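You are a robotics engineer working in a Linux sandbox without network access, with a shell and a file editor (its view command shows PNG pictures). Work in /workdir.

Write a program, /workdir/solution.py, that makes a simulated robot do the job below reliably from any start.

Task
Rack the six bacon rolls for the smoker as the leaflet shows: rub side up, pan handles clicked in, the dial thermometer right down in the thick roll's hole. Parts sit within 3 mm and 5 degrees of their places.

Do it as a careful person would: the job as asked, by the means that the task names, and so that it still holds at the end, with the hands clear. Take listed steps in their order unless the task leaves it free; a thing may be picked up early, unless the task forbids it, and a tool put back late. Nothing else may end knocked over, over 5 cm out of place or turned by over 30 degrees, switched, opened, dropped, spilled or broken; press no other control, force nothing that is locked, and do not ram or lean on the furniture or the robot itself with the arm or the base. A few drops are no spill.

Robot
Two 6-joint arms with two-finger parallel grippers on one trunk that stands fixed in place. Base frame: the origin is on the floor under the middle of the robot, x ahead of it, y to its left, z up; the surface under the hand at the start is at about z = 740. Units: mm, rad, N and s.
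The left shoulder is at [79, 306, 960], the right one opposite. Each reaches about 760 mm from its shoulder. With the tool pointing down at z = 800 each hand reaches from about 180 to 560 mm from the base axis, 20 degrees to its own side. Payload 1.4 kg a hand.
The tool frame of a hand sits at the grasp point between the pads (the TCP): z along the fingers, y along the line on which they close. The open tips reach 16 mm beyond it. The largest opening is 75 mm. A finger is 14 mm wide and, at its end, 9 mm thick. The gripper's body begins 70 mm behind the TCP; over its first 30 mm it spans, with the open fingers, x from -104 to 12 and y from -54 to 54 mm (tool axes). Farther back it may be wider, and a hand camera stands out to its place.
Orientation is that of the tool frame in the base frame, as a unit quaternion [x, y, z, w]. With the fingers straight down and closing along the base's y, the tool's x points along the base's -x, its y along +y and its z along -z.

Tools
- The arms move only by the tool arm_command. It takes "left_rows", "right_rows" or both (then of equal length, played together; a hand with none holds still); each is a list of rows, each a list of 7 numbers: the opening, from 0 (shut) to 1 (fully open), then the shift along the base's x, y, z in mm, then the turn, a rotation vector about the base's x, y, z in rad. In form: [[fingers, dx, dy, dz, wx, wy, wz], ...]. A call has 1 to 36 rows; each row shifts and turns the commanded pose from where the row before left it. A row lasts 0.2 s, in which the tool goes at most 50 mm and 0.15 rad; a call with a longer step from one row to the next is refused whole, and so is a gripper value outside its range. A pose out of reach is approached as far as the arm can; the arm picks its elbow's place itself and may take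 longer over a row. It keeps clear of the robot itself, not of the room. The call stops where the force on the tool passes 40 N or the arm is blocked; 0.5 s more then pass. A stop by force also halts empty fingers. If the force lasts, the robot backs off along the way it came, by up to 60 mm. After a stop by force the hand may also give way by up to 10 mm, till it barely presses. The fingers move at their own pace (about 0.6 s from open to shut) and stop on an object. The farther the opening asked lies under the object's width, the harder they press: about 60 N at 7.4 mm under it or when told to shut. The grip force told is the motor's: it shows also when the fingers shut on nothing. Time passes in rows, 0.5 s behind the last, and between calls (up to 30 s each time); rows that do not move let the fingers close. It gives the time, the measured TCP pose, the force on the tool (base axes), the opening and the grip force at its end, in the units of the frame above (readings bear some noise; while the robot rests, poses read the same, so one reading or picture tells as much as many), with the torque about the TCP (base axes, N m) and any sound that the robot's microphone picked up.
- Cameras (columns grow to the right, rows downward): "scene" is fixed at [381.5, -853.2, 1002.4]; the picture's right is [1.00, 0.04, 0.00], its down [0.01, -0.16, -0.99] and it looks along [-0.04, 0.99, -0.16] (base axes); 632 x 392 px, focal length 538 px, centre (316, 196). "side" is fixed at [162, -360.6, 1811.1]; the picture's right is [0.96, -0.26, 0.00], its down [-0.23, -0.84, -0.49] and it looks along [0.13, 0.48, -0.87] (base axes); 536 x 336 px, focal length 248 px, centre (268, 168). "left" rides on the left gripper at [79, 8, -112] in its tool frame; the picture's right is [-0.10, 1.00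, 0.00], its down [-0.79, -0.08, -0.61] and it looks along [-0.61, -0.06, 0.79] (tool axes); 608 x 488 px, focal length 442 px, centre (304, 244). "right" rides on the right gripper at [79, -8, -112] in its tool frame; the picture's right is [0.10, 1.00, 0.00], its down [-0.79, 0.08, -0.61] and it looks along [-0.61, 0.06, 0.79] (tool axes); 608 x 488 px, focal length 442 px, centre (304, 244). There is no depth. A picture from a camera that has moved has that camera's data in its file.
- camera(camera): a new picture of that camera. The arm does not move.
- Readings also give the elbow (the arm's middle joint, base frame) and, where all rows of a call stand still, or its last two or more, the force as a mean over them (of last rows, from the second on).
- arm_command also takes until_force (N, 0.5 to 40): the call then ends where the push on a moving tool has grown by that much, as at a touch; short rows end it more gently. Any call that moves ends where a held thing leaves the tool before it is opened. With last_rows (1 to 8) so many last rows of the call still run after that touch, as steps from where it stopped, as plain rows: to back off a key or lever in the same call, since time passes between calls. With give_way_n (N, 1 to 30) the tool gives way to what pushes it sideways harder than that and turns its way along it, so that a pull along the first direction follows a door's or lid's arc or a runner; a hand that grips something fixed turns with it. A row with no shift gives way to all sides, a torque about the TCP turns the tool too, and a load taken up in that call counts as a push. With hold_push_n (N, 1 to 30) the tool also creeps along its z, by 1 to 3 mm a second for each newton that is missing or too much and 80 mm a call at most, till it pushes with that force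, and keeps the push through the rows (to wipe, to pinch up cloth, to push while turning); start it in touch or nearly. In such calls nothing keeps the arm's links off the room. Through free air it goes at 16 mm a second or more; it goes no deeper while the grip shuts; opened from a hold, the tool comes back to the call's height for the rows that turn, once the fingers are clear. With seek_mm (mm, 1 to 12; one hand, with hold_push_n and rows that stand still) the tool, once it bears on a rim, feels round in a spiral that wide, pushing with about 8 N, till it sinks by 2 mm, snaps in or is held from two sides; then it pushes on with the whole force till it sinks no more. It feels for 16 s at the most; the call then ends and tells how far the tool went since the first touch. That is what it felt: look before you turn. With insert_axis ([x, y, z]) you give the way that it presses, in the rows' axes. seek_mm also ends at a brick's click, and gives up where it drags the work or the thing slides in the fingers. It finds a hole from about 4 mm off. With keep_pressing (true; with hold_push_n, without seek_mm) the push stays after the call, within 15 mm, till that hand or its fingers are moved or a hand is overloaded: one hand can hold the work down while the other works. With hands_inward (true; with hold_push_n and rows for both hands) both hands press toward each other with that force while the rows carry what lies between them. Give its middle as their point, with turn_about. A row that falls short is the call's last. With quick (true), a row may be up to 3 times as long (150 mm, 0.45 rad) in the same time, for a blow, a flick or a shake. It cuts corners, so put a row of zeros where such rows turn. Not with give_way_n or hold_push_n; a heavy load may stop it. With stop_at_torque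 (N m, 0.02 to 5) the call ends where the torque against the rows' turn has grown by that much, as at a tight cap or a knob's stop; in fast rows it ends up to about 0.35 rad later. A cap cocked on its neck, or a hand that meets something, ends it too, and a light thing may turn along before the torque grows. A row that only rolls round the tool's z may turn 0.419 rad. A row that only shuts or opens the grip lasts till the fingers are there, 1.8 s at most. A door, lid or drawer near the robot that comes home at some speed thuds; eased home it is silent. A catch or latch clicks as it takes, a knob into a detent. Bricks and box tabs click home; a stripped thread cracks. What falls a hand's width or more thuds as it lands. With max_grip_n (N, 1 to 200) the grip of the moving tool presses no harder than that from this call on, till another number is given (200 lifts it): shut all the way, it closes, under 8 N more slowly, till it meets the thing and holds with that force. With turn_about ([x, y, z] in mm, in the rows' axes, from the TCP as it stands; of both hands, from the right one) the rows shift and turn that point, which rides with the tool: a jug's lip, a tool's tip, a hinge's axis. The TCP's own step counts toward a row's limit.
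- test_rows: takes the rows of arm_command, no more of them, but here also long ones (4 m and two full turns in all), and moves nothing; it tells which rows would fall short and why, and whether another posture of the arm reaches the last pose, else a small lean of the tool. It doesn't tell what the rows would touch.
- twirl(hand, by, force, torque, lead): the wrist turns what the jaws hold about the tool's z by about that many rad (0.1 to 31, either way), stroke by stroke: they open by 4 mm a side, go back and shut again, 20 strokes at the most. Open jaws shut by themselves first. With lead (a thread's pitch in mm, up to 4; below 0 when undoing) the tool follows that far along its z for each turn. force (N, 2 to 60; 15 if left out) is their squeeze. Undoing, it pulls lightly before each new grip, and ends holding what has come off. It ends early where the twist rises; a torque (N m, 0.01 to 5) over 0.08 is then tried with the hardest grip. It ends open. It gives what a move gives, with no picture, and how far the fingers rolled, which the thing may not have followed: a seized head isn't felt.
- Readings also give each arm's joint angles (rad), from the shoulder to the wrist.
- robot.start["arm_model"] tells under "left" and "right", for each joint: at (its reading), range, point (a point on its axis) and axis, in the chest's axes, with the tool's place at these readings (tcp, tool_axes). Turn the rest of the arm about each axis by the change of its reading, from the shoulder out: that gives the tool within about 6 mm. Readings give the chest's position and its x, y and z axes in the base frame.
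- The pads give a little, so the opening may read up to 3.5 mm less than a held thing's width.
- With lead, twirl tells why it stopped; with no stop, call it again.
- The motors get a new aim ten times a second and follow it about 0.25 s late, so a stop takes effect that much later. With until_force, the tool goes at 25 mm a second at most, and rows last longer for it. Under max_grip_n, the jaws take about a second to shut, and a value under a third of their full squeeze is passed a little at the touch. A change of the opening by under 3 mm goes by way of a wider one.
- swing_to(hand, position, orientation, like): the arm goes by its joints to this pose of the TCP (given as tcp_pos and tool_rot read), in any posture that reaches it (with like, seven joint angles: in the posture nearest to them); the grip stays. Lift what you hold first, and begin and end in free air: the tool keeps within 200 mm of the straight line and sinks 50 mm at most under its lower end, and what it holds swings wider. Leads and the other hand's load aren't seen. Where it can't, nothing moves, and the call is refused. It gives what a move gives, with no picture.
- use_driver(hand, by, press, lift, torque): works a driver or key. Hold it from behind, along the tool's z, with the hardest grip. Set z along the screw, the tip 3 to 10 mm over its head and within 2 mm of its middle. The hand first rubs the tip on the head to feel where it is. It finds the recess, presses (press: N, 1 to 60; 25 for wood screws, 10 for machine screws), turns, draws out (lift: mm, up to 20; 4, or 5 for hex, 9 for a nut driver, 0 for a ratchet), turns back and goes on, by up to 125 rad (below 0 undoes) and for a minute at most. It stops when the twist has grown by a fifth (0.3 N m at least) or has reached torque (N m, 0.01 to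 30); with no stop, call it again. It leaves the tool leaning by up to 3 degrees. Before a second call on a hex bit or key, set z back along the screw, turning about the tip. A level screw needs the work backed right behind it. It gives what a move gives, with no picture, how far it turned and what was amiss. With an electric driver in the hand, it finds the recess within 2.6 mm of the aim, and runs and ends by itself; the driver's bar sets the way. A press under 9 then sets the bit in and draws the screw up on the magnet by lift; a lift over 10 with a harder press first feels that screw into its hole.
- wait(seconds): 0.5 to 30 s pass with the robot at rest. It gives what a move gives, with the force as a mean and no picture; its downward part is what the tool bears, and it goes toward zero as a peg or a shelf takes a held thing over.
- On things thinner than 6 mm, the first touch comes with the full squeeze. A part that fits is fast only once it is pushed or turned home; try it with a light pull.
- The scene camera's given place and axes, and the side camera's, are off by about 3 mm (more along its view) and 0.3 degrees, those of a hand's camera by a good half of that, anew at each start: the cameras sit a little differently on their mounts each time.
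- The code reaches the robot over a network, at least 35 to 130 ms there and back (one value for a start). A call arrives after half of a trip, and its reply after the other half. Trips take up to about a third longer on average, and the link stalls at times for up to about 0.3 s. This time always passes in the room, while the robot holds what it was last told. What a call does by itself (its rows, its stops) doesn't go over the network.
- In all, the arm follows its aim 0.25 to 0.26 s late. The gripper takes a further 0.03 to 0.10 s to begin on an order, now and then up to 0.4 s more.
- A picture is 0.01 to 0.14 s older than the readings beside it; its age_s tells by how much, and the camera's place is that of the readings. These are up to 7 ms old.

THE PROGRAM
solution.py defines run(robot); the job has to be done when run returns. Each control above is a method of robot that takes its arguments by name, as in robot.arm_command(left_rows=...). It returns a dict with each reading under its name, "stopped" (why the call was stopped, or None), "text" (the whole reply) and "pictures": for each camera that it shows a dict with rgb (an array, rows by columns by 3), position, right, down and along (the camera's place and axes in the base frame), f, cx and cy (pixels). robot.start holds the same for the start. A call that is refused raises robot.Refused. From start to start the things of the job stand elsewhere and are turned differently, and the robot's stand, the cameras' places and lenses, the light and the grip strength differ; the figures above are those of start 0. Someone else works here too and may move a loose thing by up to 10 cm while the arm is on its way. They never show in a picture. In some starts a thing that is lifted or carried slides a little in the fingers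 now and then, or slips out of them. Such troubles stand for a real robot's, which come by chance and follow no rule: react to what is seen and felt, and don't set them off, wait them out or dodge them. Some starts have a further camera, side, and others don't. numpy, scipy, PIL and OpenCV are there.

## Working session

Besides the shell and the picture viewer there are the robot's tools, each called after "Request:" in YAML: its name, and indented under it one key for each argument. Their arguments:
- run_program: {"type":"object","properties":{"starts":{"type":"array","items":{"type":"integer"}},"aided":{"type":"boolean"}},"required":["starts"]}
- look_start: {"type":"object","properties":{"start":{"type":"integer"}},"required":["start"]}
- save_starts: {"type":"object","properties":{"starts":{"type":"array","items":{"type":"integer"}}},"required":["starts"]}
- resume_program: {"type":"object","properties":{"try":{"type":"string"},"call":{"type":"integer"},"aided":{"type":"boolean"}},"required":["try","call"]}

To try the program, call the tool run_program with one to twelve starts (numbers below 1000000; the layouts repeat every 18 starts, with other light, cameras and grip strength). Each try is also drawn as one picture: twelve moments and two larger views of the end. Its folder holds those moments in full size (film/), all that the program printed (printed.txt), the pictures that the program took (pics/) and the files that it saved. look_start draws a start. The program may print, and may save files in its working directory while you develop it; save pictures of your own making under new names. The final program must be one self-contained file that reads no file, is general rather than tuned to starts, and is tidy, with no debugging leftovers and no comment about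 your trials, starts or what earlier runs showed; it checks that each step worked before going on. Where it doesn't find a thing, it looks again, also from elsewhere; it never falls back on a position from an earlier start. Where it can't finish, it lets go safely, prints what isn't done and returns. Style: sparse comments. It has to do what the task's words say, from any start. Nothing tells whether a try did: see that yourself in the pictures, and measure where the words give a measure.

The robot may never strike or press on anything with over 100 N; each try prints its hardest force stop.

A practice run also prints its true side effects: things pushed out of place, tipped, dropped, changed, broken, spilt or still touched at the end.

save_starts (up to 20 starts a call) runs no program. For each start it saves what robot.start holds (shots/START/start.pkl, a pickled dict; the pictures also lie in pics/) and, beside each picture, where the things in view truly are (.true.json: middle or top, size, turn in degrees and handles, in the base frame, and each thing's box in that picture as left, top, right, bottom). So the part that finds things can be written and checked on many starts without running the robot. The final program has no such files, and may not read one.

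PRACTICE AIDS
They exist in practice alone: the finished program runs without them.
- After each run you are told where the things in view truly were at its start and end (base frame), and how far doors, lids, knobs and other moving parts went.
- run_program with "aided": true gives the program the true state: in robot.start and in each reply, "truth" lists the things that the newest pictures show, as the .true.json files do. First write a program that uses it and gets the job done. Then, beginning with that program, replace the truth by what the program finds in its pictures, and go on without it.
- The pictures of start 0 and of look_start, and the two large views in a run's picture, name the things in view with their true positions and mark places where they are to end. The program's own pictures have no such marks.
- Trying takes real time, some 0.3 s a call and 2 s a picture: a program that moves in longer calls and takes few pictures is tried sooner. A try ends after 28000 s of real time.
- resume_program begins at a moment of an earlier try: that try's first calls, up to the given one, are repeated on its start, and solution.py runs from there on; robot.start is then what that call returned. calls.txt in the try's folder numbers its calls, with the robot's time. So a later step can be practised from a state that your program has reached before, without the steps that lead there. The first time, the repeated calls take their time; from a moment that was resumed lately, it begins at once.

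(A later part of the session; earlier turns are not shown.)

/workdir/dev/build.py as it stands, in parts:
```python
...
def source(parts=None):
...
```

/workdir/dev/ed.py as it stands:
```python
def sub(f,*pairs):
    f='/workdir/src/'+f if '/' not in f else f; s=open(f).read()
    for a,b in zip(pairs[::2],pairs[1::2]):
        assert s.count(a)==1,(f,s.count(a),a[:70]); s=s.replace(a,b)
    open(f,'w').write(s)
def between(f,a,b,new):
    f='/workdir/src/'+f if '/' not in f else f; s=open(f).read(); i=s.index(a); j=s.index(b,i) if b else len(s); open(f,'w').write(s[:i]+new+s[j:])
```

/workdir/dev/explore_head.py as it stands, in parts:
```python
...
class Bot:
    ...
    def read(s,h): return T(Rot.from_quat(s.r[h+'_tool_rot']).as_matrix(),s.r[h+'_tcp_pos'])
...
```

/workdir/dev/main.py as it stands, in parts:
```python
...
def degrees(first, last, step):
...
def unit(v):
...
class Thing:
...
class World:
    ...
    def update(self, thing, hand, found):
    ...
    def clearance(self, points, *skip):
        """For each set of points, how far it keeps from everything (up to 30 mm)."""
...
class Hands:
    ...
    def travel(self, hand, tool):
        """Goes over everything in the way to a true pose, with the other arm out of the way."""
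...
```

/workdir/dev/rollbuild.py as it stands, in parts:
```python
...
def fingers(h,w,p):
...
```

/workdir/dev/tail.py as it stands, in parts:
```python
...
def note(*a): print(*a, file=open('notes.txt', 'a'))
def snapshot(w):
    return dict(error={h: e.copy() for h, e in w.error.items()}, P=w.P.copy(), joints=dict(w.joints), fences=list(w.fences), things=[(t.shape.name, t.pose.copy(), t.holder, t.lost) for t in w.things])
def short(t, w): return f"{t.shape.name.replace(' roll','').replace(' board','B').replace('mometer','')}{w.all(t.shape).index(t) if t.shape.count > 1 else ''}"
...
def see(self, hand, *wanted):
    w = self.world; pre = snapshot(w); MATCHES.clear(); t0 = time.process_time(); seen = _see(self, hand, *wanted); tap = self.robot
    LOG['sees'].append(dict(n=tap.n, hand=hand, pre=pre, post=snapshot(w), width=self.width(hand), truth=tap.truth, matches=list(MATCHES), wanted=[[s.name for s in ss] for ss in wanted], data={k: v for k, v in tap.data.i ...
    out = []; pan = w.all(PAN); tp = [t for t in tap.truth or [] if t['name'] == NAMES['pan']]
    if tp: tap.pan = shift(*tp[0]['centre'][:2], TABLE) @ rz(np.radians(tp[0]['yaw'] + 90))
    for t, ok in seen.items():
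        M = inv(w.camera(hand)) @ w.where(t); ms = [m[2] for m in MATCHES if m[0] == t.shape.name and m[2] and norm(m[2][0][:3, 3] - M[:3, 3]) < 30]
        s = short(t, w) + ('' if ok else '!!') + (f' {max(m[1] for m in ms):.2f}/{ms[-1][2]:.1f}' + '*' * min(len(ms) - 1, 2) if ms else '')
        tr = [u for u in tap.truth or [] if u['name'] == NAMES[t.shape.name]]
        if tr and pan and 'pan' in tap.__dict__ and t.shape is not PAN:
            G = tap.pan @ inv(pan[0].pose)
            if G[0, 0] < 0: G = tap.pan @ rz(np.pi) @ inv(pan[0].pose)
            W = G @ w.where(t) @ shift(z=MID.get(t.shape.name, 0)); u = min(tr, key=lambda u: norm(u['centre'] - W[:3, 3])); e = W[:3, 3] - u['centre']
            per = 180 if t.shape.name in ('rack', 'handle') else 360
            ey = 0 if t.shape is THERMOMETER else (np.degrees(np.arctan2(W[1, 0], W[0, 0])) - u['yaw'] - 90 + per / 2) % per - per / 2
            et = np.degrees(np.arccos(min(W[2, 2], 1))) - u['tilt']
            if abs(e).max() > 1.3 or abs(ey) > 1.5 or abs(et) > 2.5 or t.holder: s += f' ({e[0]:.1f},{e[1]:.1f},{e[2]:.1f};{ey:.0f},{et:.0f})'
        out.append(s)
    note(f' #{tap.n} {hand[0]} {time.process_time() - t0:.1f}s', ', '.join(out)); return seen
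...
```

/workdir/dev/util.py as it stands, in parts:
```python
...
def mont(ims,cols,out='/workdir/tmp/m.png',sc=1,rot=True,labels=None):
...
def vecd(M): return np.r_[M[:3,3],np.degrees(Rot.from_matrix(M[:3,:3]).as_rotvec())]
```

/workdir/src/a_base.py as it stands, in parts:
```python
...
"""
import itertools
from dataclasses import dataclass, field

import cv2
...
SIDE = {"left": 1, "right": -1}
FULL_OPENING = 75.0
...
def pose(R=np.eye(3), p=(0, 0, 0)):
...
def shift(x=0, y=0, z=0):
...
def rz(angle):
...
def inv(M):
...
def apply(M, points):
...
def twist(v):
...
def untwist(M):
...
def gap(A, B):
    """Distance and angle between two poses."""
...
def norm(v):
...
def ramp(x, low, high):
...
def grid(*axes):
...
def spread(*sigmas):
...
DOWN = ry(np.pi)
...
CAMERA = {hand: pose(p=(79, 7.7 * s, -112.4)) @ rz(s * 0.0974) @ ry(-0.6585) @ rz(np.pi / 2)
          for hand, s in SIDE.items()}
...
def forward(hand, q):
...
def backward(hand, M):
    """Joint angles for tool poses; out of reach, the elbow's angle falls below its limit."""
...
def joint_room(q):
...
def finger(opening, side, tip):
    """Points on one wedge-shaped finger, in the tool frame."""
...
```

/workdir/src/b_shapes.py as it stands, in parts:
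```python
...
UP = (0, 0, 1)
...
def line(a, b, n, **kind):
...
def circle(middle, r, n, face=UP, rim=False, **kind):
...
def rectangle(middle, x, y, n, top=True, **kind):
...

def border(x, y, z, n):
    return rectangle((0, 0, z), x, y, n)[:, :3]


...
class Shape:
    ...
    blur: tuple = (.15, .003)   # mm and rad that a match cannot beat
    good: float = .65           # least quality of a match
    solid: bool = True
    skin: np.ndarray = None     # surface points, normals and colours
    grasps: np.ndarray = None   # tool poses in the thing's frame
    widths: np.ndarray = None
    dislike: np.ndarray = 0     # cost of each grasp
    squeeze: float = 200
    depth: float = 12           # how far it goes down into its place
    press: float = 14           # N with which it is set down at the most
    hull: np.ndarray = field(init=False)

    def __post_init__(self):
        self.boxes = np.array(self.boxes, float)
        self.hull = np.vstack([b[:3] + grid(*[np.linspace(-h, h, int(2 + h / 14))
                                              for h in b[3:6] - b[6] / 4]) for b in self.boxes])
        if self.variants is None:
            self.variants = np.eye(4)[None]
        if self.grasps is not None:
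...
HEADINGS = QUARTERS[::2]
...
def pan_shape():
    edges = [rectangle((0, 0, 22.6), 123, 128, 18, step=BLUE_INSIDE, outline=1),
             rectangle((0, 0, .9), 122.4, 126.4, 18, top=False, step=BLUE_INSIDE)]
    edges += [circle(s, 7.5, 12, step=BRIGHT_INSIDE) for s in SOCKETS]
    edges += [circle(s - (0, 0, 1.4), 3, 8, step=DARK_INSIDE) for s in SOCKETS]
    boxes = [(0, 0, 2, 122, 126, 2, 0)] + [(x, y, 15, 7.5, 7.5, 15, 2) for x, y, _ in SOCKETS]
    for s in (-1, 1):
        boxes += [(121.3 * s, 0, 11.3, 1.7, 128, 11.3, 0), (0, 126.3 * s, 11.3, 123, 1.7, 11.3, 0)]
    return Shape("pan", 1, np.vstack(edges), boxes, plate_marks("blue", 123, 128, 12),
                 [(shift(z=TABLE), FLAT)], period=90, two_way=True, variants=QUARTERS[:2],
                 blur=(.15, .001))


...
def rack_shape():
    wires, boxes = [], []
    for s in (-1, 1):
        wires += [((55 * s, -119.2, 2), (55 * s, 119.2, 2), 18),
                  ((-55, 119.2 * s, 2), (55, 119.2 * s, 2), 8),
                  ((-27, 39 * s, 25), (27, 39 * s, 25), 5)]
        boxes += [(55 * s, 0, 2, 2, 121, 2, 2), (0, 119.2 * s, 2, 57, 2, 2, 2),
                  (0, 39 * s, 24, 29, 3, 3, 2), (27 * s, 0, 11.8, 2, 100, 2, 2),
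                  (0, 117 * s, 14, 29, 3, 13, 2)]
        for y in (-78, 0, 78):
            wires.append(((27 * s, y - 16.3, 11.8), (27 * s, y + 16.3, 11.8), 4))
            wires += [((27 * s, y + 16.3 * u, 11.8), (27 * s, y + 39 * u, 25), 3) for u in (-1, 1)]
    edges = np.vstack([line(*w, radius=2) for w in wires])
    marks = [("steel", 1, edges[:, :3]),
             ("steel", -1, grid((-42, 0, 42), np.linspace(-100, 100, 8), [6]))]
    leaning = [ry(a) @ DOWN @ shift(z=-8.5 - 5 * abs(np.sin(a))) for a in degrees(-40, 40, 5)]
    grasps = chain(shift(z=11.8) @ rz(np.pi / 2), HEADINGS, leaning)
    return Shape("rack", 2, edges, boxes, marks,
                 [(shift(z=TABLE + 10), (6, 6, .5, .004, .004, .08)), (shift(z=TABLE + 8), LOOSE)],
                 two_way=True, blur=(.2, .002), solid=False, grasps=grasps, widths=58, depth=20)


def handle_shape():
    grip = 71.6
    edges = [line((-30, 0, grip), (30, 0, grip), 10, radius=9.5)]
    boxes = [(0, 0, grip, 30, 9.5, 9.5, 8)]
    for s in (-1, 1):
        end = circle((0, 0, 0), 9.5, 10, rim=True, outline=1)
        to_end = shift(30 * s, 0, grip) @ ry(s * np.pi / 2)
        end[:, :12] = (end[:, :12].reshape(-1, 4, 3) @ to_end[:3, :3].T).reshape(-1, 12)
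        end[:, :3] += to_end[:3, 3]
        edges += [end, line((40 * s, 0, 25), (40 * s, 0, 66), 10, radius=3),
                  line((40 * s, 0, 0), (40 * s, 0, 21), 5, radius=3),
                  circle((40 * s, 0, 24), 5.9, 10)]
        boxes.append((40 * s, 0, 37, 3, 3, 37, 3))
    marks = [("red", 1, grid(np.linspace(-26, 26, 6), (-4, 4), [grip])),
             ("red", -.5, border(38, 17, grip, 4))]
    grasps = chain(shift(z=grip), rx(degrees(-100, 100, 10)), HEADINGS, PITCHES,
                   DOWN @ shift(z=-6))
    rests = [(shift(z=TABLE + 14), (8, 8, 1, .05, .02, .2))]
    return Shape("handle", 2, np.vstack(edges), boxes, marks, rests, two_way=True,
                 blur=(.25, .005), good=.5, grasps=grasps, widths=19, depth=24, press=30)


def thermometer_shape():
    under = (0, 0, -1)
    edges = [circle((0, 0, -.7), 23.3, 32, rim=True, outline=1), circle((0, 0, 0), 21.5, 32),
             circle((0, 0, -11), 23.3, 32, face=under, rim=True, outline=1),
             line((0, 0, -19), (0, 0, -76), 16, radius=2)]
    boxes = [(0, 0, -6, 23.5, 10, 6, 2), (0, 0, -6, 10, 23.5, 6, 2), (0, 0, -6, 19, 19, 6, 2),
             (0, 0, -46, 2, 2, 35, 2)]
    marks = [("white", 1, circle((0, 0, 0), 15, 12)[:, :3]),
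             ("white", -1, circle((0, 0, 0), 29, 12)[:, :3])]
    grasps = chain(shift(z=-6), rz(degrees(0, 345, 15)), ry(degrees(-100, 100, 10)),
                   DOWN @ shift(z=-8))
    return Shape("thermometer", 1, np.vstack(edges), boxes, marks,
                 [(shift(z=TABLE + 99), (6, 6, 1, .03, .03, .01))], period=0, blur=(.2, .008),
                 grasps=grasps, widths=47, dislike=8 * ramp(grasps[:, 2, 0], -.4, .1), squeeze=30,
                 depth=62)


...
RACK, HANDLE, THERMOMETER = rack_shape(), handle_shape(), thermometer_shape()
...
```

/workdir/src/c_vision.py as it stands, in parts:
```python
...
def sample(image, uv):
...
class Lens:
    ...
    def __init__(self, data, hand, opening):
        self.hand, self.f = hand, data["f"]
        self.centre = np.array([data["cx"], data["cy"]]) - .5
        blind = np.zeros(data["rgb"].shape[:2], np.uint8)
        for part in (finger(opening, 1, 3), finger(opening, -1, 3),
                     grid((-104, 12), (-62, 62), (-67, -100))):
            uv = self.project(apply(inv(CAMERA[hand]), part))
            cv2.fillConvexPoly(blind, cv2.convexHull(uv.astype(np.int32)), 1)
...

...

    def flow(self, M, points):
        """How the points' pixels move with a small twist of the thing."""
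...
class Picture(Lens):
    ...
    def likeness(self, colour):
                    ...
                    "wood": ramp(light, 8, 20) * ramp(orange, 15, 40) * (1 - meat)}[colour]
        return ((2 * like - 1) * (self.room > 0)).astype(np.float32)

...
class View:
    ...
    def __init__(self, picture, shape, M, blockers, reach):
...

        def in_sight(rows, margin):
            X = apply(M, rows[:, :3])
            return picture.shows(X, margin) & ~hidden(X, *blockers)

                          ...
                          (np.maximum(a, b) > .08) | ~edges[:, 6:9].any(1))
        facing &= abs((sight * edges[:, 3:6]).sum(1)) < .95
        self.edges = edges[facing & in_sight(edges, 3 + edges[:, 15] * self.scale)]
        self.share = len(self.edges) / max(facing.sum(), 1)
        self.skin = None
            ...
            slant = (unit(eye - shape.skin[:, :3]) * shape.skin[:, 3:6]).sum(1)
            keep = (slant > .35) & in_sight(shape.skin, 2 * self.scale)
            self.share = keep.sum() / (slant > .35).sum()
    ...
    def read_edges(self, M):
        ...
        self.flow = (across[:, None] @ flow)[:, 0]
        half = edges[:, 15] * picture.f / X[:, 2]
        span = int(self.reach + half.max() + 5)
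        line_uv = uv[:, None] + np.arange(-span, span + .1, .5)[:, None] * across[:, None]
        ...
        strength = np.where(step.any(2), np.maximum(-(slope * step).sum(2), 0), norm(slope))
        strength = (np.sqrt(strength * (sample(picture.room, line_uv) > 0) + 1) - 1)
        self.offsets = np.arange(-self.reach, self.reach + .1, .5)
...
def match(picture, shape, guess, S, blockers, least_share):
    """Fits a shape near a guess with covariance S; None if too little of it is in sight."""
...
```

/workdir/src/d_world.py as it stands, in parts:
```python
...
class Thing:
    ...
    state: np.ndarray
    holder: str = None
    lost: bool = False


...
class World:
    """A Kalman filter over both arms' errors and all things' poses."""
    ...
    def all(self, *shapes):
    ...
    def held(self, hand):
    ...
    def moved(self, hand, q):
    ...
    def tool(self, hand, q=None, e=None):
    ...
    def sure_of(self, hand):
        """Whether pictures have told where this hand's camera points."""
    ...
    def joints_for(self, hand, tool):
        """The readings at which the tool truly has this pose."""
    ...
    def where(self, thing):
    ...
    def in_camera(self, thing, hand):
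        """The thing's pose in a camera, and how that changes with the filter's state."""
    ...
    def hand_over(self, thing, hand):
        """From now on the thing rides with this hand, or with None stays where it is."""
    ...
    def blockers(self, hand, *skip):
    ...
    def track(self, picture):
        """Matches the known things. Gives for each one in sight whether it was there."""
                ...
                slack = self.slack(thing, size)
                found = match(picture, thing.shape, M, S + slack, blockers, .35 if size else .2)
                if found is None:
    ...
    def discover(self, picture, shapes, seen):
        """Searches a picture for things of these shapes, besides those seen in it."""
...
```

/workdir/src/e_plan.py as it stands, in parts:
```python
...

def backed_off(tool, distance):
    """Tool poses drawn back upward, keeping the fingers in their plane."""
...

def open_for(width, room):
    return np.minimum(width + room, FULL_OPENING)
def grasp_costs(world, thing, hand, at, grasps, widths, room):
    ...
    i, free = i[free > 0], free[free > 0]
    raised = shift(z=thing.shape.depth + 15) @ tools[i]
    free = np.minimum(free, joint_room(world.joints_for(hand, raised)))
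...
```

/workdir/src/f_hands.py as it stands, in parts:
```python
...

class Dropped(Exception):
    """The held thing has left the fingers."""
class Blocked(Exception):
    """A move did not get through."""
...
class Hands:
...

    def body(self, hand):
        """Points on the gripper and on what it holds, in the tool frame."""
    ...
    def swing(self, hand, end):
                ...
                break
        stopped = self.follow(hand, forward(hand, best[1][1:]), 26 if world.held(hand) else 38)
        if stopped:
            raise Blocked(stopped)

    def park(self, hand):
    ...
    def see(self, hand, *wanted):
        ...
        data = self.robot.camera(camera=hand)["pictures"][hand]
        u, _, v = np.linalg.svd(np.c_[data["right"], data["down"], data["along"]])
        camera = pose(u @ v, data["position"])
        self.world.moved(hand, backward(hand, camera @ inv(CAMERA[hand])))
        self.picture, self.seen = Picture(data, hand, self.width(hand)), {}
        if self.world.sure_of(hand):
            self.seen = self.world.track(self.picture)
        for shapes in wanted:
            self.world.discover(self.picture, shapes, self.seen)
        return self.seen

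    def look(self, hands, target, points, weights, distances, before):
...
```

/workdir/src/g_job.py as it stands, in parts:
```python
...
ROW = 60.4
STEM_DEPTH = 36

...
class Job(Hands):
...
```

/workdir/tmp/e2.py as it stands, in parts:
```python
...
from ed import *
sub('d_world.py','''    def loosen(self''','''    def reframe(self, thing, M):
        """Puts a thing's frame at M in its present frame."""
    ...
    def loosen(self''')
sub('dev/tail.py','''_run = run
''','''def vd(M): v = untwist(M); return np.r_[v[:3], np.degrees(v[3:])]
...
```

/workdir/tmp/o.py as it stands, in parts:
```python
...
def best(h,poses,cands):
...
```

```bash
cd /workdir && cat > tmp/e1.py <<'EOF'
import sys; sys.path.insert(0,'dev')
from ed import *
between('c_vision.py','        self.hand, self.f = hand, data["f"]','    def flow(','''        self.hand, self.opening, self.f = hand, opening, data["f"]
        self.centre = np.array([data["cx"], data["cy"]]) - .5
        blind, layers = np.zeros(data["rgb"].shape[:2], np.uint8), []
        for part in (grid((-104, 12), (-62, 62), (-67, -100)), finger(opening, 1, 3),
                     finger(opening, -1, 3)):
            uv = self.project(apply(inv(CAMERA[hand]), part))
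            cv2.fillConvexPoly(blind, cv2.convexHull(uv.astype(np.int32)), 1)
            wide = cv2.dilate(blind, np.ones((13, 13)))
            wide[[0, -1]] = wide[:, [0, -1]] = 1
            layers.append(cv2.distanceTransform(1 - wide, cv2.DIST_L2, 3))
        self.room = np.dstack([layers[2], layers[0]])

    def project(self, X):
        return X[..., :2] / np.maximum(X[..., 2:], 1) * self.f + self.centre

    def room_at(self, uv, X):
        """Pixels to the nearest blind part; the fingers do not hide what is before them."""
        x, y, z = np.moveaxis(apply(CAMERA[self.hand], X), -1, 0)
        before = (z < 25) & ((x > 11) | (x > -12) & (abs(y) < self.opening / 2 + 3))
        return np.where(before, *np.moveaxis(sample(self.room, uv), -1, 0)[::-1])

    def shows(self, X, margin=3):
        return (self.room_at(self.project(X), X) > margin) & (X[..., 2] > 30)

''')
sub('c_vision.py','(self.room > 0)).astype','(self.room[..., 0] > 0)).astype',
'''        strength = (np.sqrt(strength * (sample(picture.room, line_uv) > 0) + 1) - 1)''',
'''        strength = np.sqrt(strength * (picture.room_at(line_uv, X[:, None]) > 0) + 1) - 1''')
sub('b_shapes.py','rectangle((0, 0, 22.6), 123, 128, 18,','rectangle((0, 0, 22.6), 123, 128, 26,','122.4, 126.4, 18,','122.4, 126.4, 26,',
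'''    depth: float = 12           # how far it goes down into its place
    press: float = 14           # N with which it is set down at the most
''','''    depth: float = 12           # how far it goes down into its place
    glimpse: float = .2         # least share of it that must be in sight for a match
''','blur=(.15, .001))','blur=(.15, .001), glimpse=.06)','widths=58, depth=20)','widths=58, depth=19, glimpse=.1)',
'blur=(.25, .005), good=.5, grasps=grasps, widths=19, depth=24, press=30)','''blur=(.25, .005), good=.5, grasps=grasps, widths=19, depth=22,
                 dislike=4 * ramp(abs(grasps[:, 0, 2]), .05, .4))''','depth=62)','depth=33)')
sub('d_world.py','''                found = match(picture, thing.shape, M, S + slack, blockers, .35 if size else .2)''',
'''                least = .3 if size else thing.shape.glimpse
                found = match(picture, thing.shape, M, S + slack, blockers, least)''')
sub('e_plan.py','shift(z=thing.shape.depth + 15)','shift(z=lift(thing.shape))','''def open_for(''','''def lift(shape):
    return 80 if shape is THERMOMETER else shape.depth + 18


def open_for(''')
between('f_hands.py','class Dropped','    def body(','''class Mishap(Exception):
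    """A step went wrong and is to be tried anew."""


PARKED = {hand: shift(260, 430 * s, 1000) @ rz(.6 * s) @ DOWN for hand, s in SIDE.items()}


def camera_pose(data):
    u, _, v = np.linalg.svd(np.c_[data["right"], data["down"], data["along"]])
    return pose(u @ v, data["position"])


class Hands:
    def __init__(self, robot):
        self.robot, self.world = robot, World()
        self.fingers = {hand: 1.0 for hand in SIDE}
        self.parked, self.sounds = set(), []
        self.take(robot.start)
        # Where each tool would read if its joints did not stick.
        self.aim = {hand: self.reading(hand) for hand in SIDE}
        self.mount = {hand: inv(self.reading(hand)) @ camera_pose(robot.start["pictures"][hand])
                      for hand in SIDE}

    def take(self, reply):
        self.reply = reply
        self.sounds += re.findall("snap|pop", str(reply.get("heard")))
        for hand in SIDE:
            self.world.moved(hand, backward(hand, self.reading(hand)))

    def reading(self, hand):
        return pose(Rotation.from_quat(self.reply[hand + "_tool_rot"]).as_matrix(),
                    self.reply[hand + "_tcp_pos"])

    def width(self, hand):
        return self.reply[hand + "_gripper_width"]

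    def command(self, hand, steps, **options):
        """Plays rows of shifts and turns. Gives why they stopped, if they did."""
        self.parked.discard(hand)
        for first in range(0, len(steps), 36):
            rows = [[self.fingers[hand], *map(float, step)] for step in steps[first:first + 36]]
            self.take(self.robot.arm_command(**{hand + "_rows": rows}, **options))
            stopped, thing = self.reply["stopped"], self.world.held(hand)
            if stopped:
                self.aim[hand] = self.reading(hand)
            if thing and self.width(hand) < thing.width / 2:
                self.world.hand_over(thing, None)
                self.aim[hand], thing.lost = self.reading(hand), True
                raise Mishap(f"the {thing.shape.name} slipped out")
            if stopped:
                return stopped
        return None

    def follow(self, hand, path, pace, touching=False, **options):
        """Goes through poses as the arm reads them, gently at both ends."""
        path = np.concatenate([self.aim[hand][None], path])
        far, angle = gap(path[:-1], path[1:])
        length = np.r_[0, np.cumsum(np.maximum(far / pace, angle / min(.11, pace / 250)) + 1e-6)]
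        count = int(length[-1] + 1 + (length[-1] > 2))
        weights = np.minimum(1, np.minimum(np.arange(count), np.arange(count)[::-1]) / 2 + .5)
        marks = np.r_[0, np.cumsum(weights)] / weights.sum() * length[-1]
        i = np.searchsorted(length, marks).clip(1, len(path) - 1)
        part = (marks - length[i - 1]) / (length[i] - length[i - 1])
        poses = path[i - 1] @ twist(untwist(inv(path[i - 1]) @ path[i]) * part[:, None])
        turns = poses[1:, :3, :3] @ poses[:-1, :3, :3].swapaxes(1, 2)
        steps = np.c_[np.diff(poses[:, :3, 3], axis=0), Rotation.from_matrix(turns).as_rotvec()]
        self.aim[hand] = path[-1]
        stopped = self.command(hand, np.vstack([steps, np.zeros(6)]), **options)
        if not touching:
            short = untwist(inv(self.reading(hand)) @ self.aim[hand])
            self.aim[hand] = self.reading(hand) @ twist(short * min(.5, 1 / (norm(short) + .01)))
        return stopped

    def move(self, hand, tool, pace=12, **options):
        """Goes straight to a true pose of the tool."""
        q = self.world.joints_for(hand, tool)
        if joint_room(q) < -.06:
            raise Mishap("out of reach")
        return self.follow(hand, forward(hand, q)[None], pace, **options)

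    def settle(self, hand, tool, tolerance, pace=8):
        """Repeats a move till the joints have got there; the height matters less."""
        for _ in range(6):
            now = self.world.tool(hand)
            if norm((now - tool)[:3, 3] * (1, 1, .4)) + 30 * gap(now, tool)[1] < tolerance:
                return
            if self.move(hand, tool, pace):
                raise Mishap("the hand met something")

    def set_fingers(self, hand, opening, **options):
        self.fingers[hand] = float(np.clip(opening / FULL_OPENING, 0, 1))
        self.command(hand, np.zeros((1, 6)), **options)

''')
sub('f_hands.py','''        stopped = self.follow(hand, forward(hand, best[1][1:]), 26 if world.held(hand) else 38)
        if stopped:
            raise Blocked(stopped)
''','''        if self.follow(hand, forward(hand, best[1][1:]), 26 if world.held(hand) else 38):
            raise Mishap("the arm met something")
''','''        u, _, v = np.linalg.svd(np.c_[data["right"], data["down"], data["along"]])
        camera = pose(u @ v, data["position"])
        self.world.moved(hand, backward(hand, camera @ inv(CAMERA[hand])))
        self.picture, self.seen = Picture(data, hand, self.width(hand)), {}
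        if self.world.sure_of(hand):
            self.seen = self.world.track(self.picture)
        for shapes in wanted:
            self.world.discover(self.picture, shapes, self.seen)
        return self.seen
''','''        self.world.moved(hand, backward(hand, camera_pose(data) @ inv(self.mount[hand])))
        picture = Picture(data, hand, self.width(hand))
        seen = self.world.track(picture) if self.world.sure_of(hand) else {}
        for shapes in wanted:
            self.world.discover(picture, shapes, seen)
        return seen
''')
sub('a_base.py','import itertools\n','import itertools\nimport re\n')
sub('d_world.py','''    holder: str = None
''','''    holder: str = None
    width: float = 0            # of the fingers round it
''')
sub('dev/tail.py',"hand=hand, pre=pre","hand=hand, mount=self.mount[hand], pre=pre","P=w.P.copy()","P=w.P.astype('f8')")
sub('dev/replay.py',"inv(CAMERA[s['hand']]))","inv(s.get('mount',CAMERA[s['hand']])))")
EOF
python tmp/e1.py && cat > tmp/t6.py <<'EOF'
import sys; sys.path.insert(0,'dev')
from replay import *
L=load('011_start4'); ims=[]
for n in (522,527,539,576,585,613):
    s=byn(L,n); w=restore(s['pre']); w.moved(s['hand'],s['post']['joints'][s['hand']]); p=pic(s)
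    t=w.all(HANDLE)[0 if n<571 else 1]; M,J=w.in_camera(t,s['hand']); m=match(p,HANDLE,M,J@w.P@J.T+spread([1]*3,[.02]*3),w.blockers(s['hand'],t),.1)
    print(n,m.quality,m.share,vecd(inv(M)@m.pose),np.sqrt(np.diag(m.covariance))*[1,1,1,57,57,57])
    im=cv2.resize(cv2.imread(s['file']),None,fx=2,fy=2,interpolation=cv2.INTER_CUBIC); paint(im,p,HANDLE,m.pose,w.blockers(s['hand'],t),(0,255,0),2)
    c=int(p.project(apply(m.pose,np.array([[0,0,71.6]])))[0,0]*2); ims.append(im[:760,c-130:c+130])
mont(ims,6)
EOF
python tmp/t6.py
```

```text
Traceback (most recent call last):
  File "/workdir/tmp/t6.py", line 7, in <module>
    print(n,m.quality,m.share,vecd(inv(M)@m.pose),np.sqrt(np.diag(m.covariance))*[1,1,1,57,57,57])
            ^^^^^^^^^
AttributeError: 'NoneType' object has no attribute 'quality'
```

```bash
cd /workdir && SC=0.6 C=3 RAW=1 python dev/replay.py 011_start4:522,524,527,572,576,579
```

```text
(no output)
```

View /workdir/tmp/m.png

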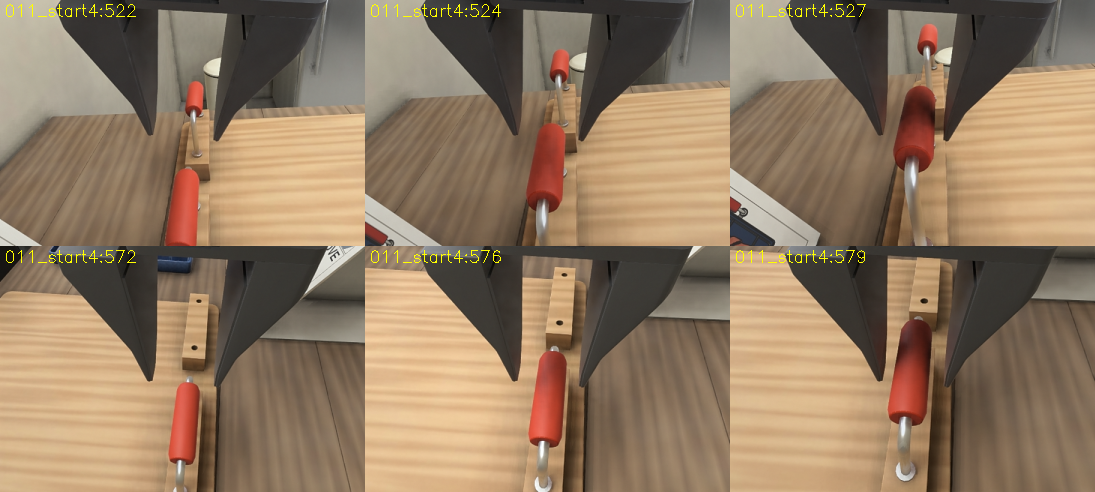

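```bash
cd /workdir && cat > tmp/e1.py <<'EOF'
import sys; sys.path.insert(0,'dev')
from ed import *
sub('c_vision.py','''        def in_sight(rows, margin):
            X = apply(M, rows[:, :3])
''','''        def in_sight(points, margin):
            X = apply(M, points)
''','''        facing &= abs((sight * edges[:, 3:6]).sum(1)) < .95
        self.edges = edges[facing & in_sight(edges, 3 + edges[:, 15] * self.scale)]
''','''        along = (sight * edges[:, 3:6]).sum(1, keepdims=True)
        facing &= abs(along[:, 0]) < .99
        front = edges[:, :3] + 1.3 * edges[:, 15:16] * unit(sight - along * edges[:, 3:6])
        self.edges = edges[facing & in_sight(front, 3 + edges[:, 15] * self.scale)]
''','in_sight(shape.skin, 2','in_sight(shape.skin[:, :3], 2',
'''        half = edges[:, 15] * picture.f / X[:, 2]
''','''        ray = picture.project(X + edges[:, 15:16] * unit(np.cross(X, edges[:, 3:6] @ M[:3, :3].T)))
        half = abs(((ray - uv) * across).sum(1))
''')
between('e_plan.py','def backed_off','def lift','')
EOF
python tmp/e1.py && python tmp/t6.py
```

```text
522 0.9053757825096898 0.22857142857142856 [ 0.53 -2.53 -2.52 -3.25  1.25  0.08] [3.43 0.71 3.93 0.71 1.42 0.48]
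527 0.6084061026046306 0.4714285714285714 [-0.29 -1.65 -0.48 -2.61 -0.85  0.01] [0.91 0.34 0.68 0.35 0.43 0.32]
539 0.7105005549204052 0.4142857142857143 [ 1.64 -1.33 -3.05 -1.49 -2.99 -0.05] [0.86 0.36 0.61 0.36 0.4  0.34]
576 0.6701477442870512 0.5142857142857142 [-2.37 -0.27  0.65 -0.38  2.27 -0.43] [0.72 0.41 0.87 0.39 0.57 0.35]
585 0.8192605469942976 0.5285714285714286 [-2.63  1.57 -6.35  1.18  4.4   0.09] [0.42 0.37 0.65 0.34 0.38 0.37]
613 0.8083361241869834 0.5285714285714286 [-0.09  1.83 -0.23  1.58  0.21  1.63] [0.44 0.39 0.65 0.35 0.43 0.38]
```

View /workdir/tmp/m.png

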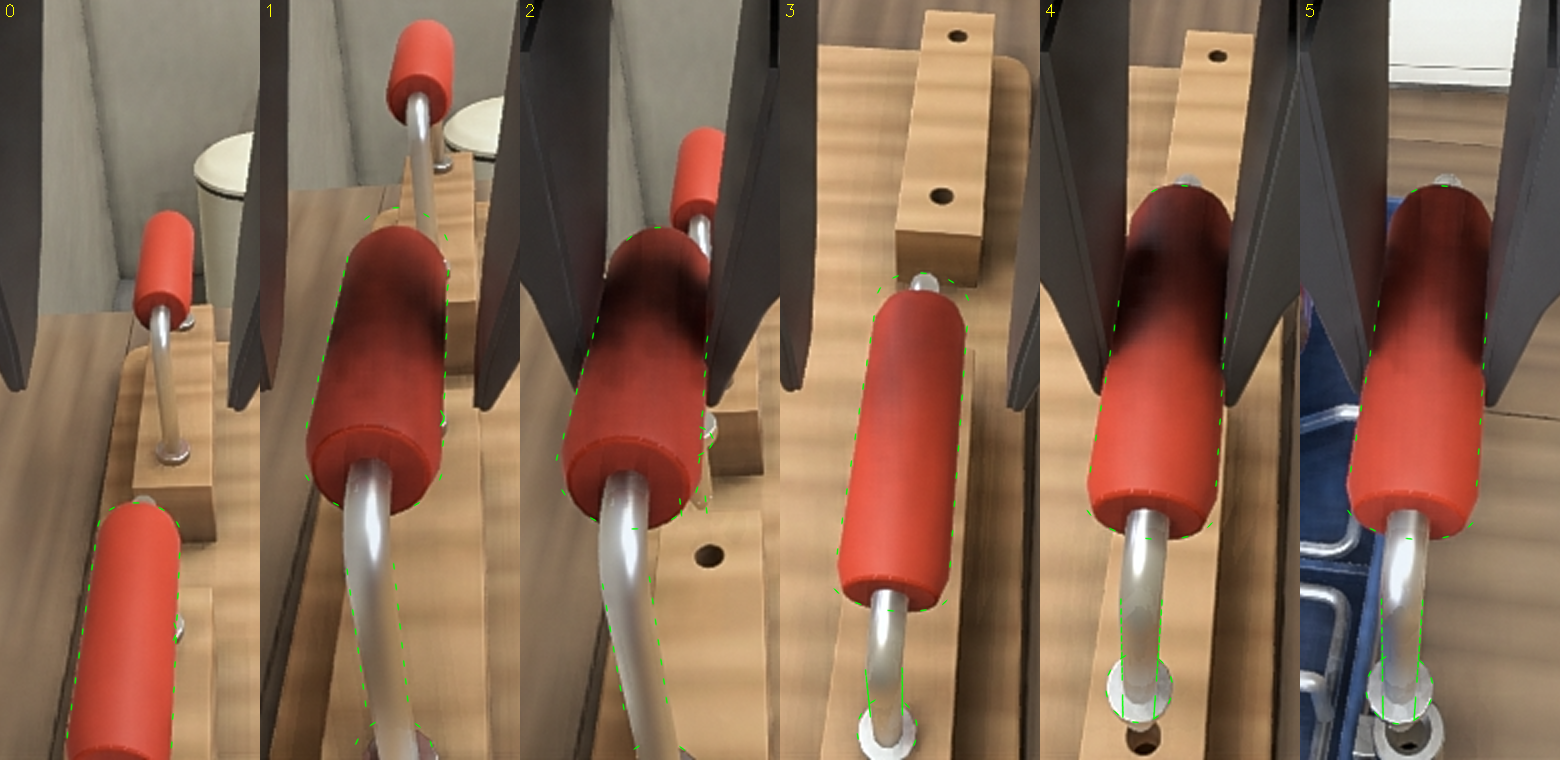

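```bash
cd /workdir && cat > tmp/e1.py <<'EOF'
import sys; sys.path.insert(0,'dev')
from ed import *
between('b_shapes.py','def handle_shape','    marks = [("red"','''def handle_shape(end=28, bend=9, collar=23.5, grip=72, wire=3):
    edges = [line((-end, 0, grip), (end, 0, grip), 12, radius=9.5)]
    boxes = [(0, 0, grip, end, 9.5, 9.5, 8)]
    for M in HEADINGS:
        face = shift(end, 0, grip) @ ry(np.pi / 2)
        ends = np.vstack([circle((0, 0, 0), 8, 14), circle((0, 0, -1.5), 9.5, 14, outline=1)])
        slope = unit((ends[:, :3] * (1, 1, 0)) / 9 + UP)
        ends[:14, 9:12] = ends[14:, 6:9] = slope[:14]
        ends[14:, 9:12] = unit(ends[14:, :3] * (1, 1, 0))
        ends[:14, 16] = 1
        arc = apply(shift(40 - bend, 0, grip - bend) @ ry(degrees(0, 90, 30)), [(0, 0, bend)])[:, 0]
        leg = [moved_edges(face, ends), circle((40, 0, collar), 5.9, 12),
               line((40, 0, collar), (40, 0, grip - bend), 9, radius=wire),
               line((40, 0, 2), (40, 0, 21), 4, radius=wire)]
        leg += [line(a, b, 1, radius=wire) for a, b in zip(arc, arc[1:])]
        edges.append(moved_edges(M, np.vstack(leg)))
        boxes.append((40 * M[0, 0], 0, 37, 3, 3, 37, 3))
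''')
sub('b_shapes.py','''def border(''','''def moved_edges(M, edges):
    directions = edges[:, 3:12].reshape(-1, 3, 3) @ M[:3, :3].T
    return np.c_[apply(M, edges[:, :3]), directions.reshape(-1, 9), edges[:, 12:]]


def border(''')
EOF
python tmp/e1.py && cat > tmp/t7.py <<'EOF'
import sys; sys.path.insert(0,'dev')
from replay import *
L=load('011_start4'); D=[]
for n in (19,21,524,527,539,541,557,567,570,572,576,579,585,589,613,631,634):
    s=byn(L,n); w=restore(s['post']); p=pic(s)
    for k in ((0,1) if n<100 else (0 if n<571 else 1,)):
        if k>=len(w.all(HANDLE)): continue
        t=w.all(HANDLE)[k]; M,J=w.in_camera(t,s['hand']); D.append([n,p,M,w.blockers(s['hand'],t)])
def score(upd=False,**kw):
    sh=handle_shape(**kw); q=[]
    for d in D:
        m=match(d[1],sh,d[2],spread([2.5]*3,[.04]*3),d[3],.1); 
        if m:
            if upd: d[2]=m.pose
            q.append(m.quality)
    return np.array(q)
score(True); print(score(True))
best=dict(end=28, bend=9, collar=23.5, grip=72, wire=3)
for k,vs in (('end',(26,26.5,27,27.5,28,28.5,29,30)),('bend',(6,7,8,9,10,12)),('collar',(21.5,22.5,23.5,24.5,26)),('wire',(2.6,2.8,3,3.2))):
    r=[score(**dict(best,**{k:v})).mean() for v in vs]; print(k,vs,np.array(r).round(3).tolist()); best[k]=vs[np.argmax(r)]; score(True,**best)
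print(best,score(True,**best)); sh=handle_shape(**best); ims=[]
for n,p,M,b in D:
    if n in (527,539,557,576,585,634):
        im=cv2.resize(cv2.imread(byn(L,n)['file']),None,fx=2,fy=2,interpolation=cv2.INTER_CUBIC); paint(im,p,sh,M,b,(0,255,0),2)
        c=int(p.project(apply(M,np.array([[0,0,71.6]])))[0,0]*2); ims.append(im[:640,c-130:c+130])
mont(ims,6)
EOF
python tmp/t7.py
```

```text
[0.84 0.88 0.89 0.74 0.78 0.8  0.76 0.78 0.84 0.78 0.87 0.78 0.78 0.78 0.74 0.72 0.68 0.86]
end (26, 26.5, 27, 27.5, 28, 28.5, 29, 30) [0.784, 0.784, 0.781, 0.785, 0.787, 0.798, 0.798, 0.796]
bend (6, 7, 8, 9, 10, 12) [0.795, 0.797, 0.792, 0.791, 0.791, 0.788]
collar (21.5, 22.5, 23.5, 24.5, 26) [0.791, 0.797, 0.795, 0.797, 0.782]
wire (2.6, 2.8, 3, 3.2) [0.764, 0.788, 0.793, 0.792]
{'end': 28.5, 'bend': 7, 'collar': 24.5, 'grip': 72, 'wire': 3} [0.83 0.88 0.89 0.66 0.67 0.82 0.77 0.79 0.78 0.79 0.89 0.81 0.8  0.77 0.77 0.75 0.79 0.87]
```

View /workdir/tmp/m.png

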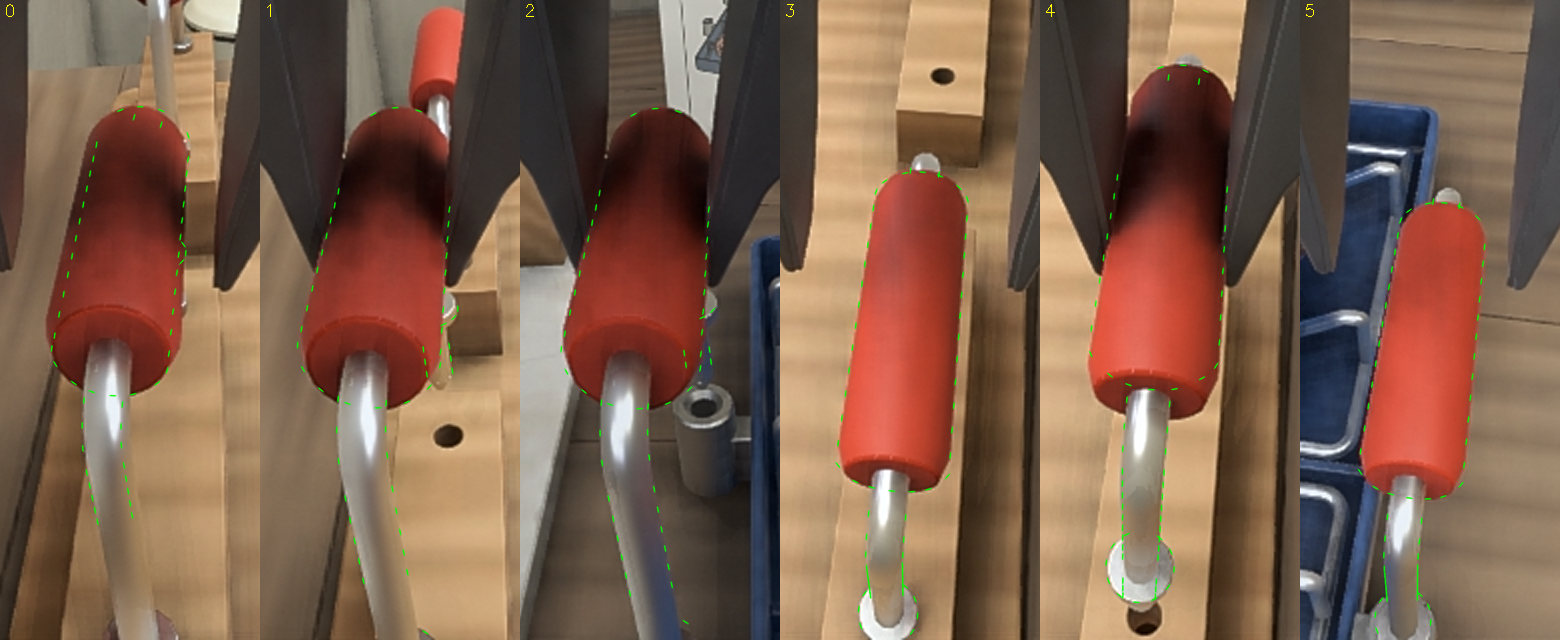

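```bash
cd /workdir && cat > dev/resume.py <<'EOF'
"""python dev/resume.py RUN CALL [body.py]: solution.py that goes on from an arm call of a run"""
import sys,pickle,base64,zlib,glob,build
run,call=sys.argv[1],int(sys.argv[2]); L=pickle.load(open(glob.glob(f'/workdir/runs/{run}*')[0]+'/log.pkl','rb'))
s=[s for s in L['sees'] if s['n']<=call][-1]; lens={}; mount={}
for u in L['sees']: lens[u['hand']]=u['data']; mount[u['hand']]=u.get('mount')
fing={}
for n,name,kw,r in L['calls']:
    if n<=call:
        for h in ('left','right'):
            if h+'_rows' in kw: fing[h]=kw[h+'_rows'][-1][0]
blob=base64.b64encode(zlib.compress(pickle.dumps((s['post'],lens,mount,fing)))).decode()
body=open(sys.argv[3]).read() if len(sys.argv)>3 else 'def body(job): job.finish()\n'
open('/workdir/solution.py','w').write(build.source()+open('/workdir/dev/tail.py').read()+f'''
BLOB="{blob}"
{body}
def _run(robot):
    import base64,zlib
    s,lens,mount,fing=pickle.loads(zlib.decompress(base64.b64decode(BLOB)))
    robot.start=dict(robot.start,pictures={{h:dict(lens[h],rgb=np.zeros((488,608,3),np.uint8)) for h in SIDE}})
    job=Job(robot); w=job.world; job.mount={{h:CAMERA[h] if mount[h] is None else mount[h] for h in SIDE}}; job.fingers.update(fing)
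    SH={{s.name:s for s in (PAN,RACK_BOARD,MEAT_BOARD,RACK,HANDLE,THERMOMETER,SLIM,THICK)}}
    w.error,w.P,w.fences=s['error'],s['P'].astype(float),list(s['fences'])
    w.things=[Thing(SH[n],M.copy(),54+6*i+np.arange(6),holder=h,lost=l) for i,(n,M,h,l) in enumerate(s['things'])]
    for t in w.things:
        if t.holder: t.width=job.width(t.holder)
    job.pan,=w.all(PAN); body(job)
''')
EOF
cat > tmp/body.py <<'EOF'
def body(job):
    w=job.world; P=job.pan.pose
    def view(hand,target,az,el,d):
        a=np.array([np.cos(el)*np.cos(az),np.cos(el)*np.sin(az),-np.sin(el)]); best=None
        for r in degrees(-180,170,10):
            x=unit(np.cross(a,UP)); C=pose(np.c_[x,np.cross(a,x),a],target-d*a)@rz(r)@rx(-.2); tool=C@inv(CAMERA[hand]); q=w.joints_for(hand,tool)
            c=w.clearance(apply(tool[None],job.body(hand)))[0]
            if joint_room(q)>.05 and c>14 and (best is None or c+20*joint_room(q)>best[0]): best=c+20*joint_room(q),tool
        if best: job.travel(hand,best[1]); job.move(hand,best[1]); job.see(hand)
        else: note('no view',az,el,d)
    for h in SIDE: job.set_fingers(h,75)
    H=apply(P,np.array([[0,-139,55.]]))[0]; T=apply(P,np.array([[-60,0,90.]]))[0]; G=apply(P,np.array([[0,139,55.]]))[0]
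    for az,el,d in ((90,40,190),(60,45,180),(110,50,190),(30,45,180),(90,30,240)): view('right',H,np.radians(az),np.radians(el),d)
    for az,el,d in ((60,35,200),(30,45,190)): view('right',T,np.radians(az),np.radians(el),d)
    for az,el,d in ((-90,40,190),(-60,45,180),(-90,30,240)): view('left',G,np.radians(az),np.radians(el),d)
EOF
cat > tmp/e1.py <<'EOF'
import sys; sys.path.insert(0,'dev')
from ed import *
sub('g_job.py','STEM_DEPTH = 36','STEM_DEPTH = 32.5')
sub('dev/replay.py','54+6*i+np.arange(6),h,l)','54+6*i+np.arange(6),holder=h,lost=l)')
EOF
python tmp/e1.py; python dev/resume.py 011_start4 636 tmp/body.py && python -c "import solution"
```

```text
(no output)
```

Request:
resume_program:
  try: "011_start4"
  call: 636
  aided: true

```text
start 4: the program ran to its end; ended at 744 s after 34 calls; force stops 0; side effects: none; picture: runs/015_start4/film.png
truly, at the start (base frame, mm): blue drip pan middle [365.0, 42.0, 755.0], turned -90.0 degrees; wire cradle rack middle [279.0, -311.0, 763.0], turned -89.0 degrees; wire cradle rack middle [417.0, -308.0, 763.0], turned -89.0 degrees; slim bacon roll middle [285.0, 416.0, 768.0], turned -70.0 degrees; slim bacon roll middle [276.0, 342.0, 768.0], turned -92.0 degrees; slim bacon roll middle [281.0, 260.0, 768.0], turned -88.0 degrees; slim bacon roll middle [415.0, 262.0, 768.0], turned -91.0 degrees; slim bacon roll middle [415.0, 341.0, 768.0], turned -86.0 degrees; thick bacon roll middle [417.0, 424.0, 773.0], turned -90.0 degrees; dial meat thermometer middle [515.0, 256.0, 798.0], turned -89.0 degrees; red pan handle middle [511.0, -230.0, 795.0], turned 1.0 degrees; red pan handle middle [515.0, -380.0, 795.0], turned 1.0 degrees; rack board middle [377.0, -309.0, 758.0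], turned -89.0 degrees; white meat board middle [378.0, 344.0, 780.0], turned -89.0 degrees
truly, at the end (base frame, mm): blue drip pan middle [365.0, 42.0, 755.0], turned -90.0 degrees; wire cradle rack middle [304.0, 43.0, 757.0], turned -91.0 degrees; wire cradle rack middle [426.0, 43.0, 757.0], turned 90.0 degrees; slim bacon roll middle [427.0, -35.0, 776.0], turned -90.0 degrees; slim bacon roll middle [305.0, -34.0, 776.0], turned -90.0 degrees; slim bacon roll middle [425.0, 43.0, 776.0], turned -90.0 degrees; slim bacon roll middle [306.0, 122.0, 776.0], turned -90.0 degrees; slim bacon roll middle [427.0, 122.0, 776.0], turned -90.0 degrees; thick bacon roll middle [305.0, 43.0, 781.0], turned -90.0 degrees; dial meat thermometer middle [304.0, 44.0, 810.0], turned -59.0 degrees; red pan handle middle [365.0, 181.0, 789.0], turned 90.0 degrees; red pan handle middle [365.0, -97.0, 789.0], turned -90.0 degrees; white meat board middle [378.0, 344.0, 780.0], turned -89.0 degrees; rack board middle [377.0, -309.0, 758.0], turned -89.0 degrees; leaflet middle [670.0, -1.0, 873.0], turned -87.0 degrees; plywood work board middle [562.0, 11.0, 586.0], turned -93.0 degrees
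```

```bash
cd /workdir && cat runs/015_start4/printed.txt; cut -c1-330 runs/015_start4/notes.txt; cat > tmp/t8.py <<'EOF'
import sys; sys.path.insert(0,'dev')
from replay import *
L=load('015_start4'); ims=[]
for s in L['sees'][:10]:
    ims.append(overlay(s)[:400,80:530])
mont(ims,5,sc=.75,labels=[s['n'] for s in L['sees']])
EOF
python tmp/t8.py
```

```text
 #6 r 2.0s pan 0.78/0.3, meatB 0.86/0.2, slim0 0.63/0.6 (-0.1,-1.6,0.2;-0,1), thick 0.66/0.5, ther 0.89/0.3, slim3!! 0.55/0.5** (-2.1,-0.9,1.9;-2,2), slim4 0.72/0.6, rack0 0.85/0.2, rack1 0.89/0.2, handle0 0.96/0.6 (0.3,2.0,-0.9;0,1), handle1 0.84/0.8*
 #9 r 0.9s pan 0.73/0.2, meatB 0.91/0.3, slim0 0.82/0.8 (-0.1,-1.5,0.3;-0,1), slim2 0.75/0.4 (-2.2,1.0,-0.3;2,1), thick 0.75/0.5, slim3 0.65/0.4 (-1.7,-1.1,2.4;-1,1), slim4 0.78/0.5, handle1 0.82/0.9
 #12 r 1.9s pan 0.78/0.3, slim2 0.66/0.7 (-1.7,1.3,-0.9;2,1), thick 0.68/1.0, slim3 0.60/0.5* (0.8,0.1,2.1;-0,1), handle1 0.83/0.9
 #15 r 0.8s pan 0.75/0.2, slim2 0.80/0.8 (-1.7,0.4,-0.0;2,1), thick 0.78/0.4, slim3 0.84/0.7 (0.4,0.9,1.5;0,0), handle1 0.82/0.8
 #18 r 1.3s pan 0.73/0.4, slim0!! 0.57/0.6** (-0.2,-1.7,0.3;-0,1), slim2 0.70/0.4 (-1.4,0.5,-0.2;2,1), thick 0.62/0.4, ther 0.85/0.6, slim3 0.64/0.6, slim4 0.66/0.5, rack0 0.82/0.1, rack1 0.89/0.1, handle0 0.96/0.5, handle1 0.86/0.9
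 #21 r 0.8s meatB 0.99/0.8, slim0 0.84/0.5 (-0.3,-1.7,0.4;-0,1), slim1 0.82/0.5 (-1.3,-1.8,1.7;1,1), slim2 0.79/0.5 (-1.3,0.6,-0.1;2,1), thick 0.83/0.9, ther 0.86/0.9, slim4 0.78/0.6, rack0 0.88/0.1, handle0 0.94/0.6
 #24 r 0.9s pan 0.79/0.3, slim0 0.83/0.7 (-0.2,-1.4,0.4;-0,1), slim1 0.86/0.7 (-1.2,-1.6,1.7;1,1), thick 0.88/0.6, ther 0.88/0.9, slim3 0.85/0.8 (0.4,-0.1,1.9;-0,1), slim4 0.83/0.7, rack0 0.85/0.1, rack1 0.88/0.2, handle0 0.89/0.5
 #28 l 1.0s pan 0.82/0.3, slim0 0.77/0.2 (-0.1,-1.3,0.4;-0,1), slim1 0.75/0.4 (-1.2,-1.5,1.6;1,1), slim2 0.82/0.6 (-0.9,0.7,-0.1;2,1), thick 0.81/0.5, ther 0.79/0.3, slim4 0.85/0.6, rack0 0.89/0.2, rack1 0.90/0.1, handle0 0.85/0.8*, rackB 0.98/0.2, handle1 0.96/0.5
 #31 l 0.9s pan 0.70/0.2, slim0 0.83/0.3 (0.0,-1.4,0.4;-0,1), slim1 0.73/0.4 (-1.0,-1.4,1.6;1,1), slim2 0.86/0.5 (-0.9,0.5,0.1;2,1), thick 0.79/0.6, slim4 0.82/0.5, handle0 0.80/0.9, rackB 0.98/0.4
 #34 l 1.8s pan 0.74/0.3, slim0 0.74/0.5 (0.0,-1.4,0.4;-0,1), slim1 0.72/0.6 (-1.0,-1.3,1.5;1,1), slim2 0.77/0.6 (-0.7,0.6,0.0;2,2), thick 0.71/0.5, ther 0.88/0.6, slim4 0.85/0.5, rack0 0.84/0.1, rack1 0.96/0.1, handle0 0.88/0.9, rackB 0.94/0.4, handle1 0.94/0.5
```

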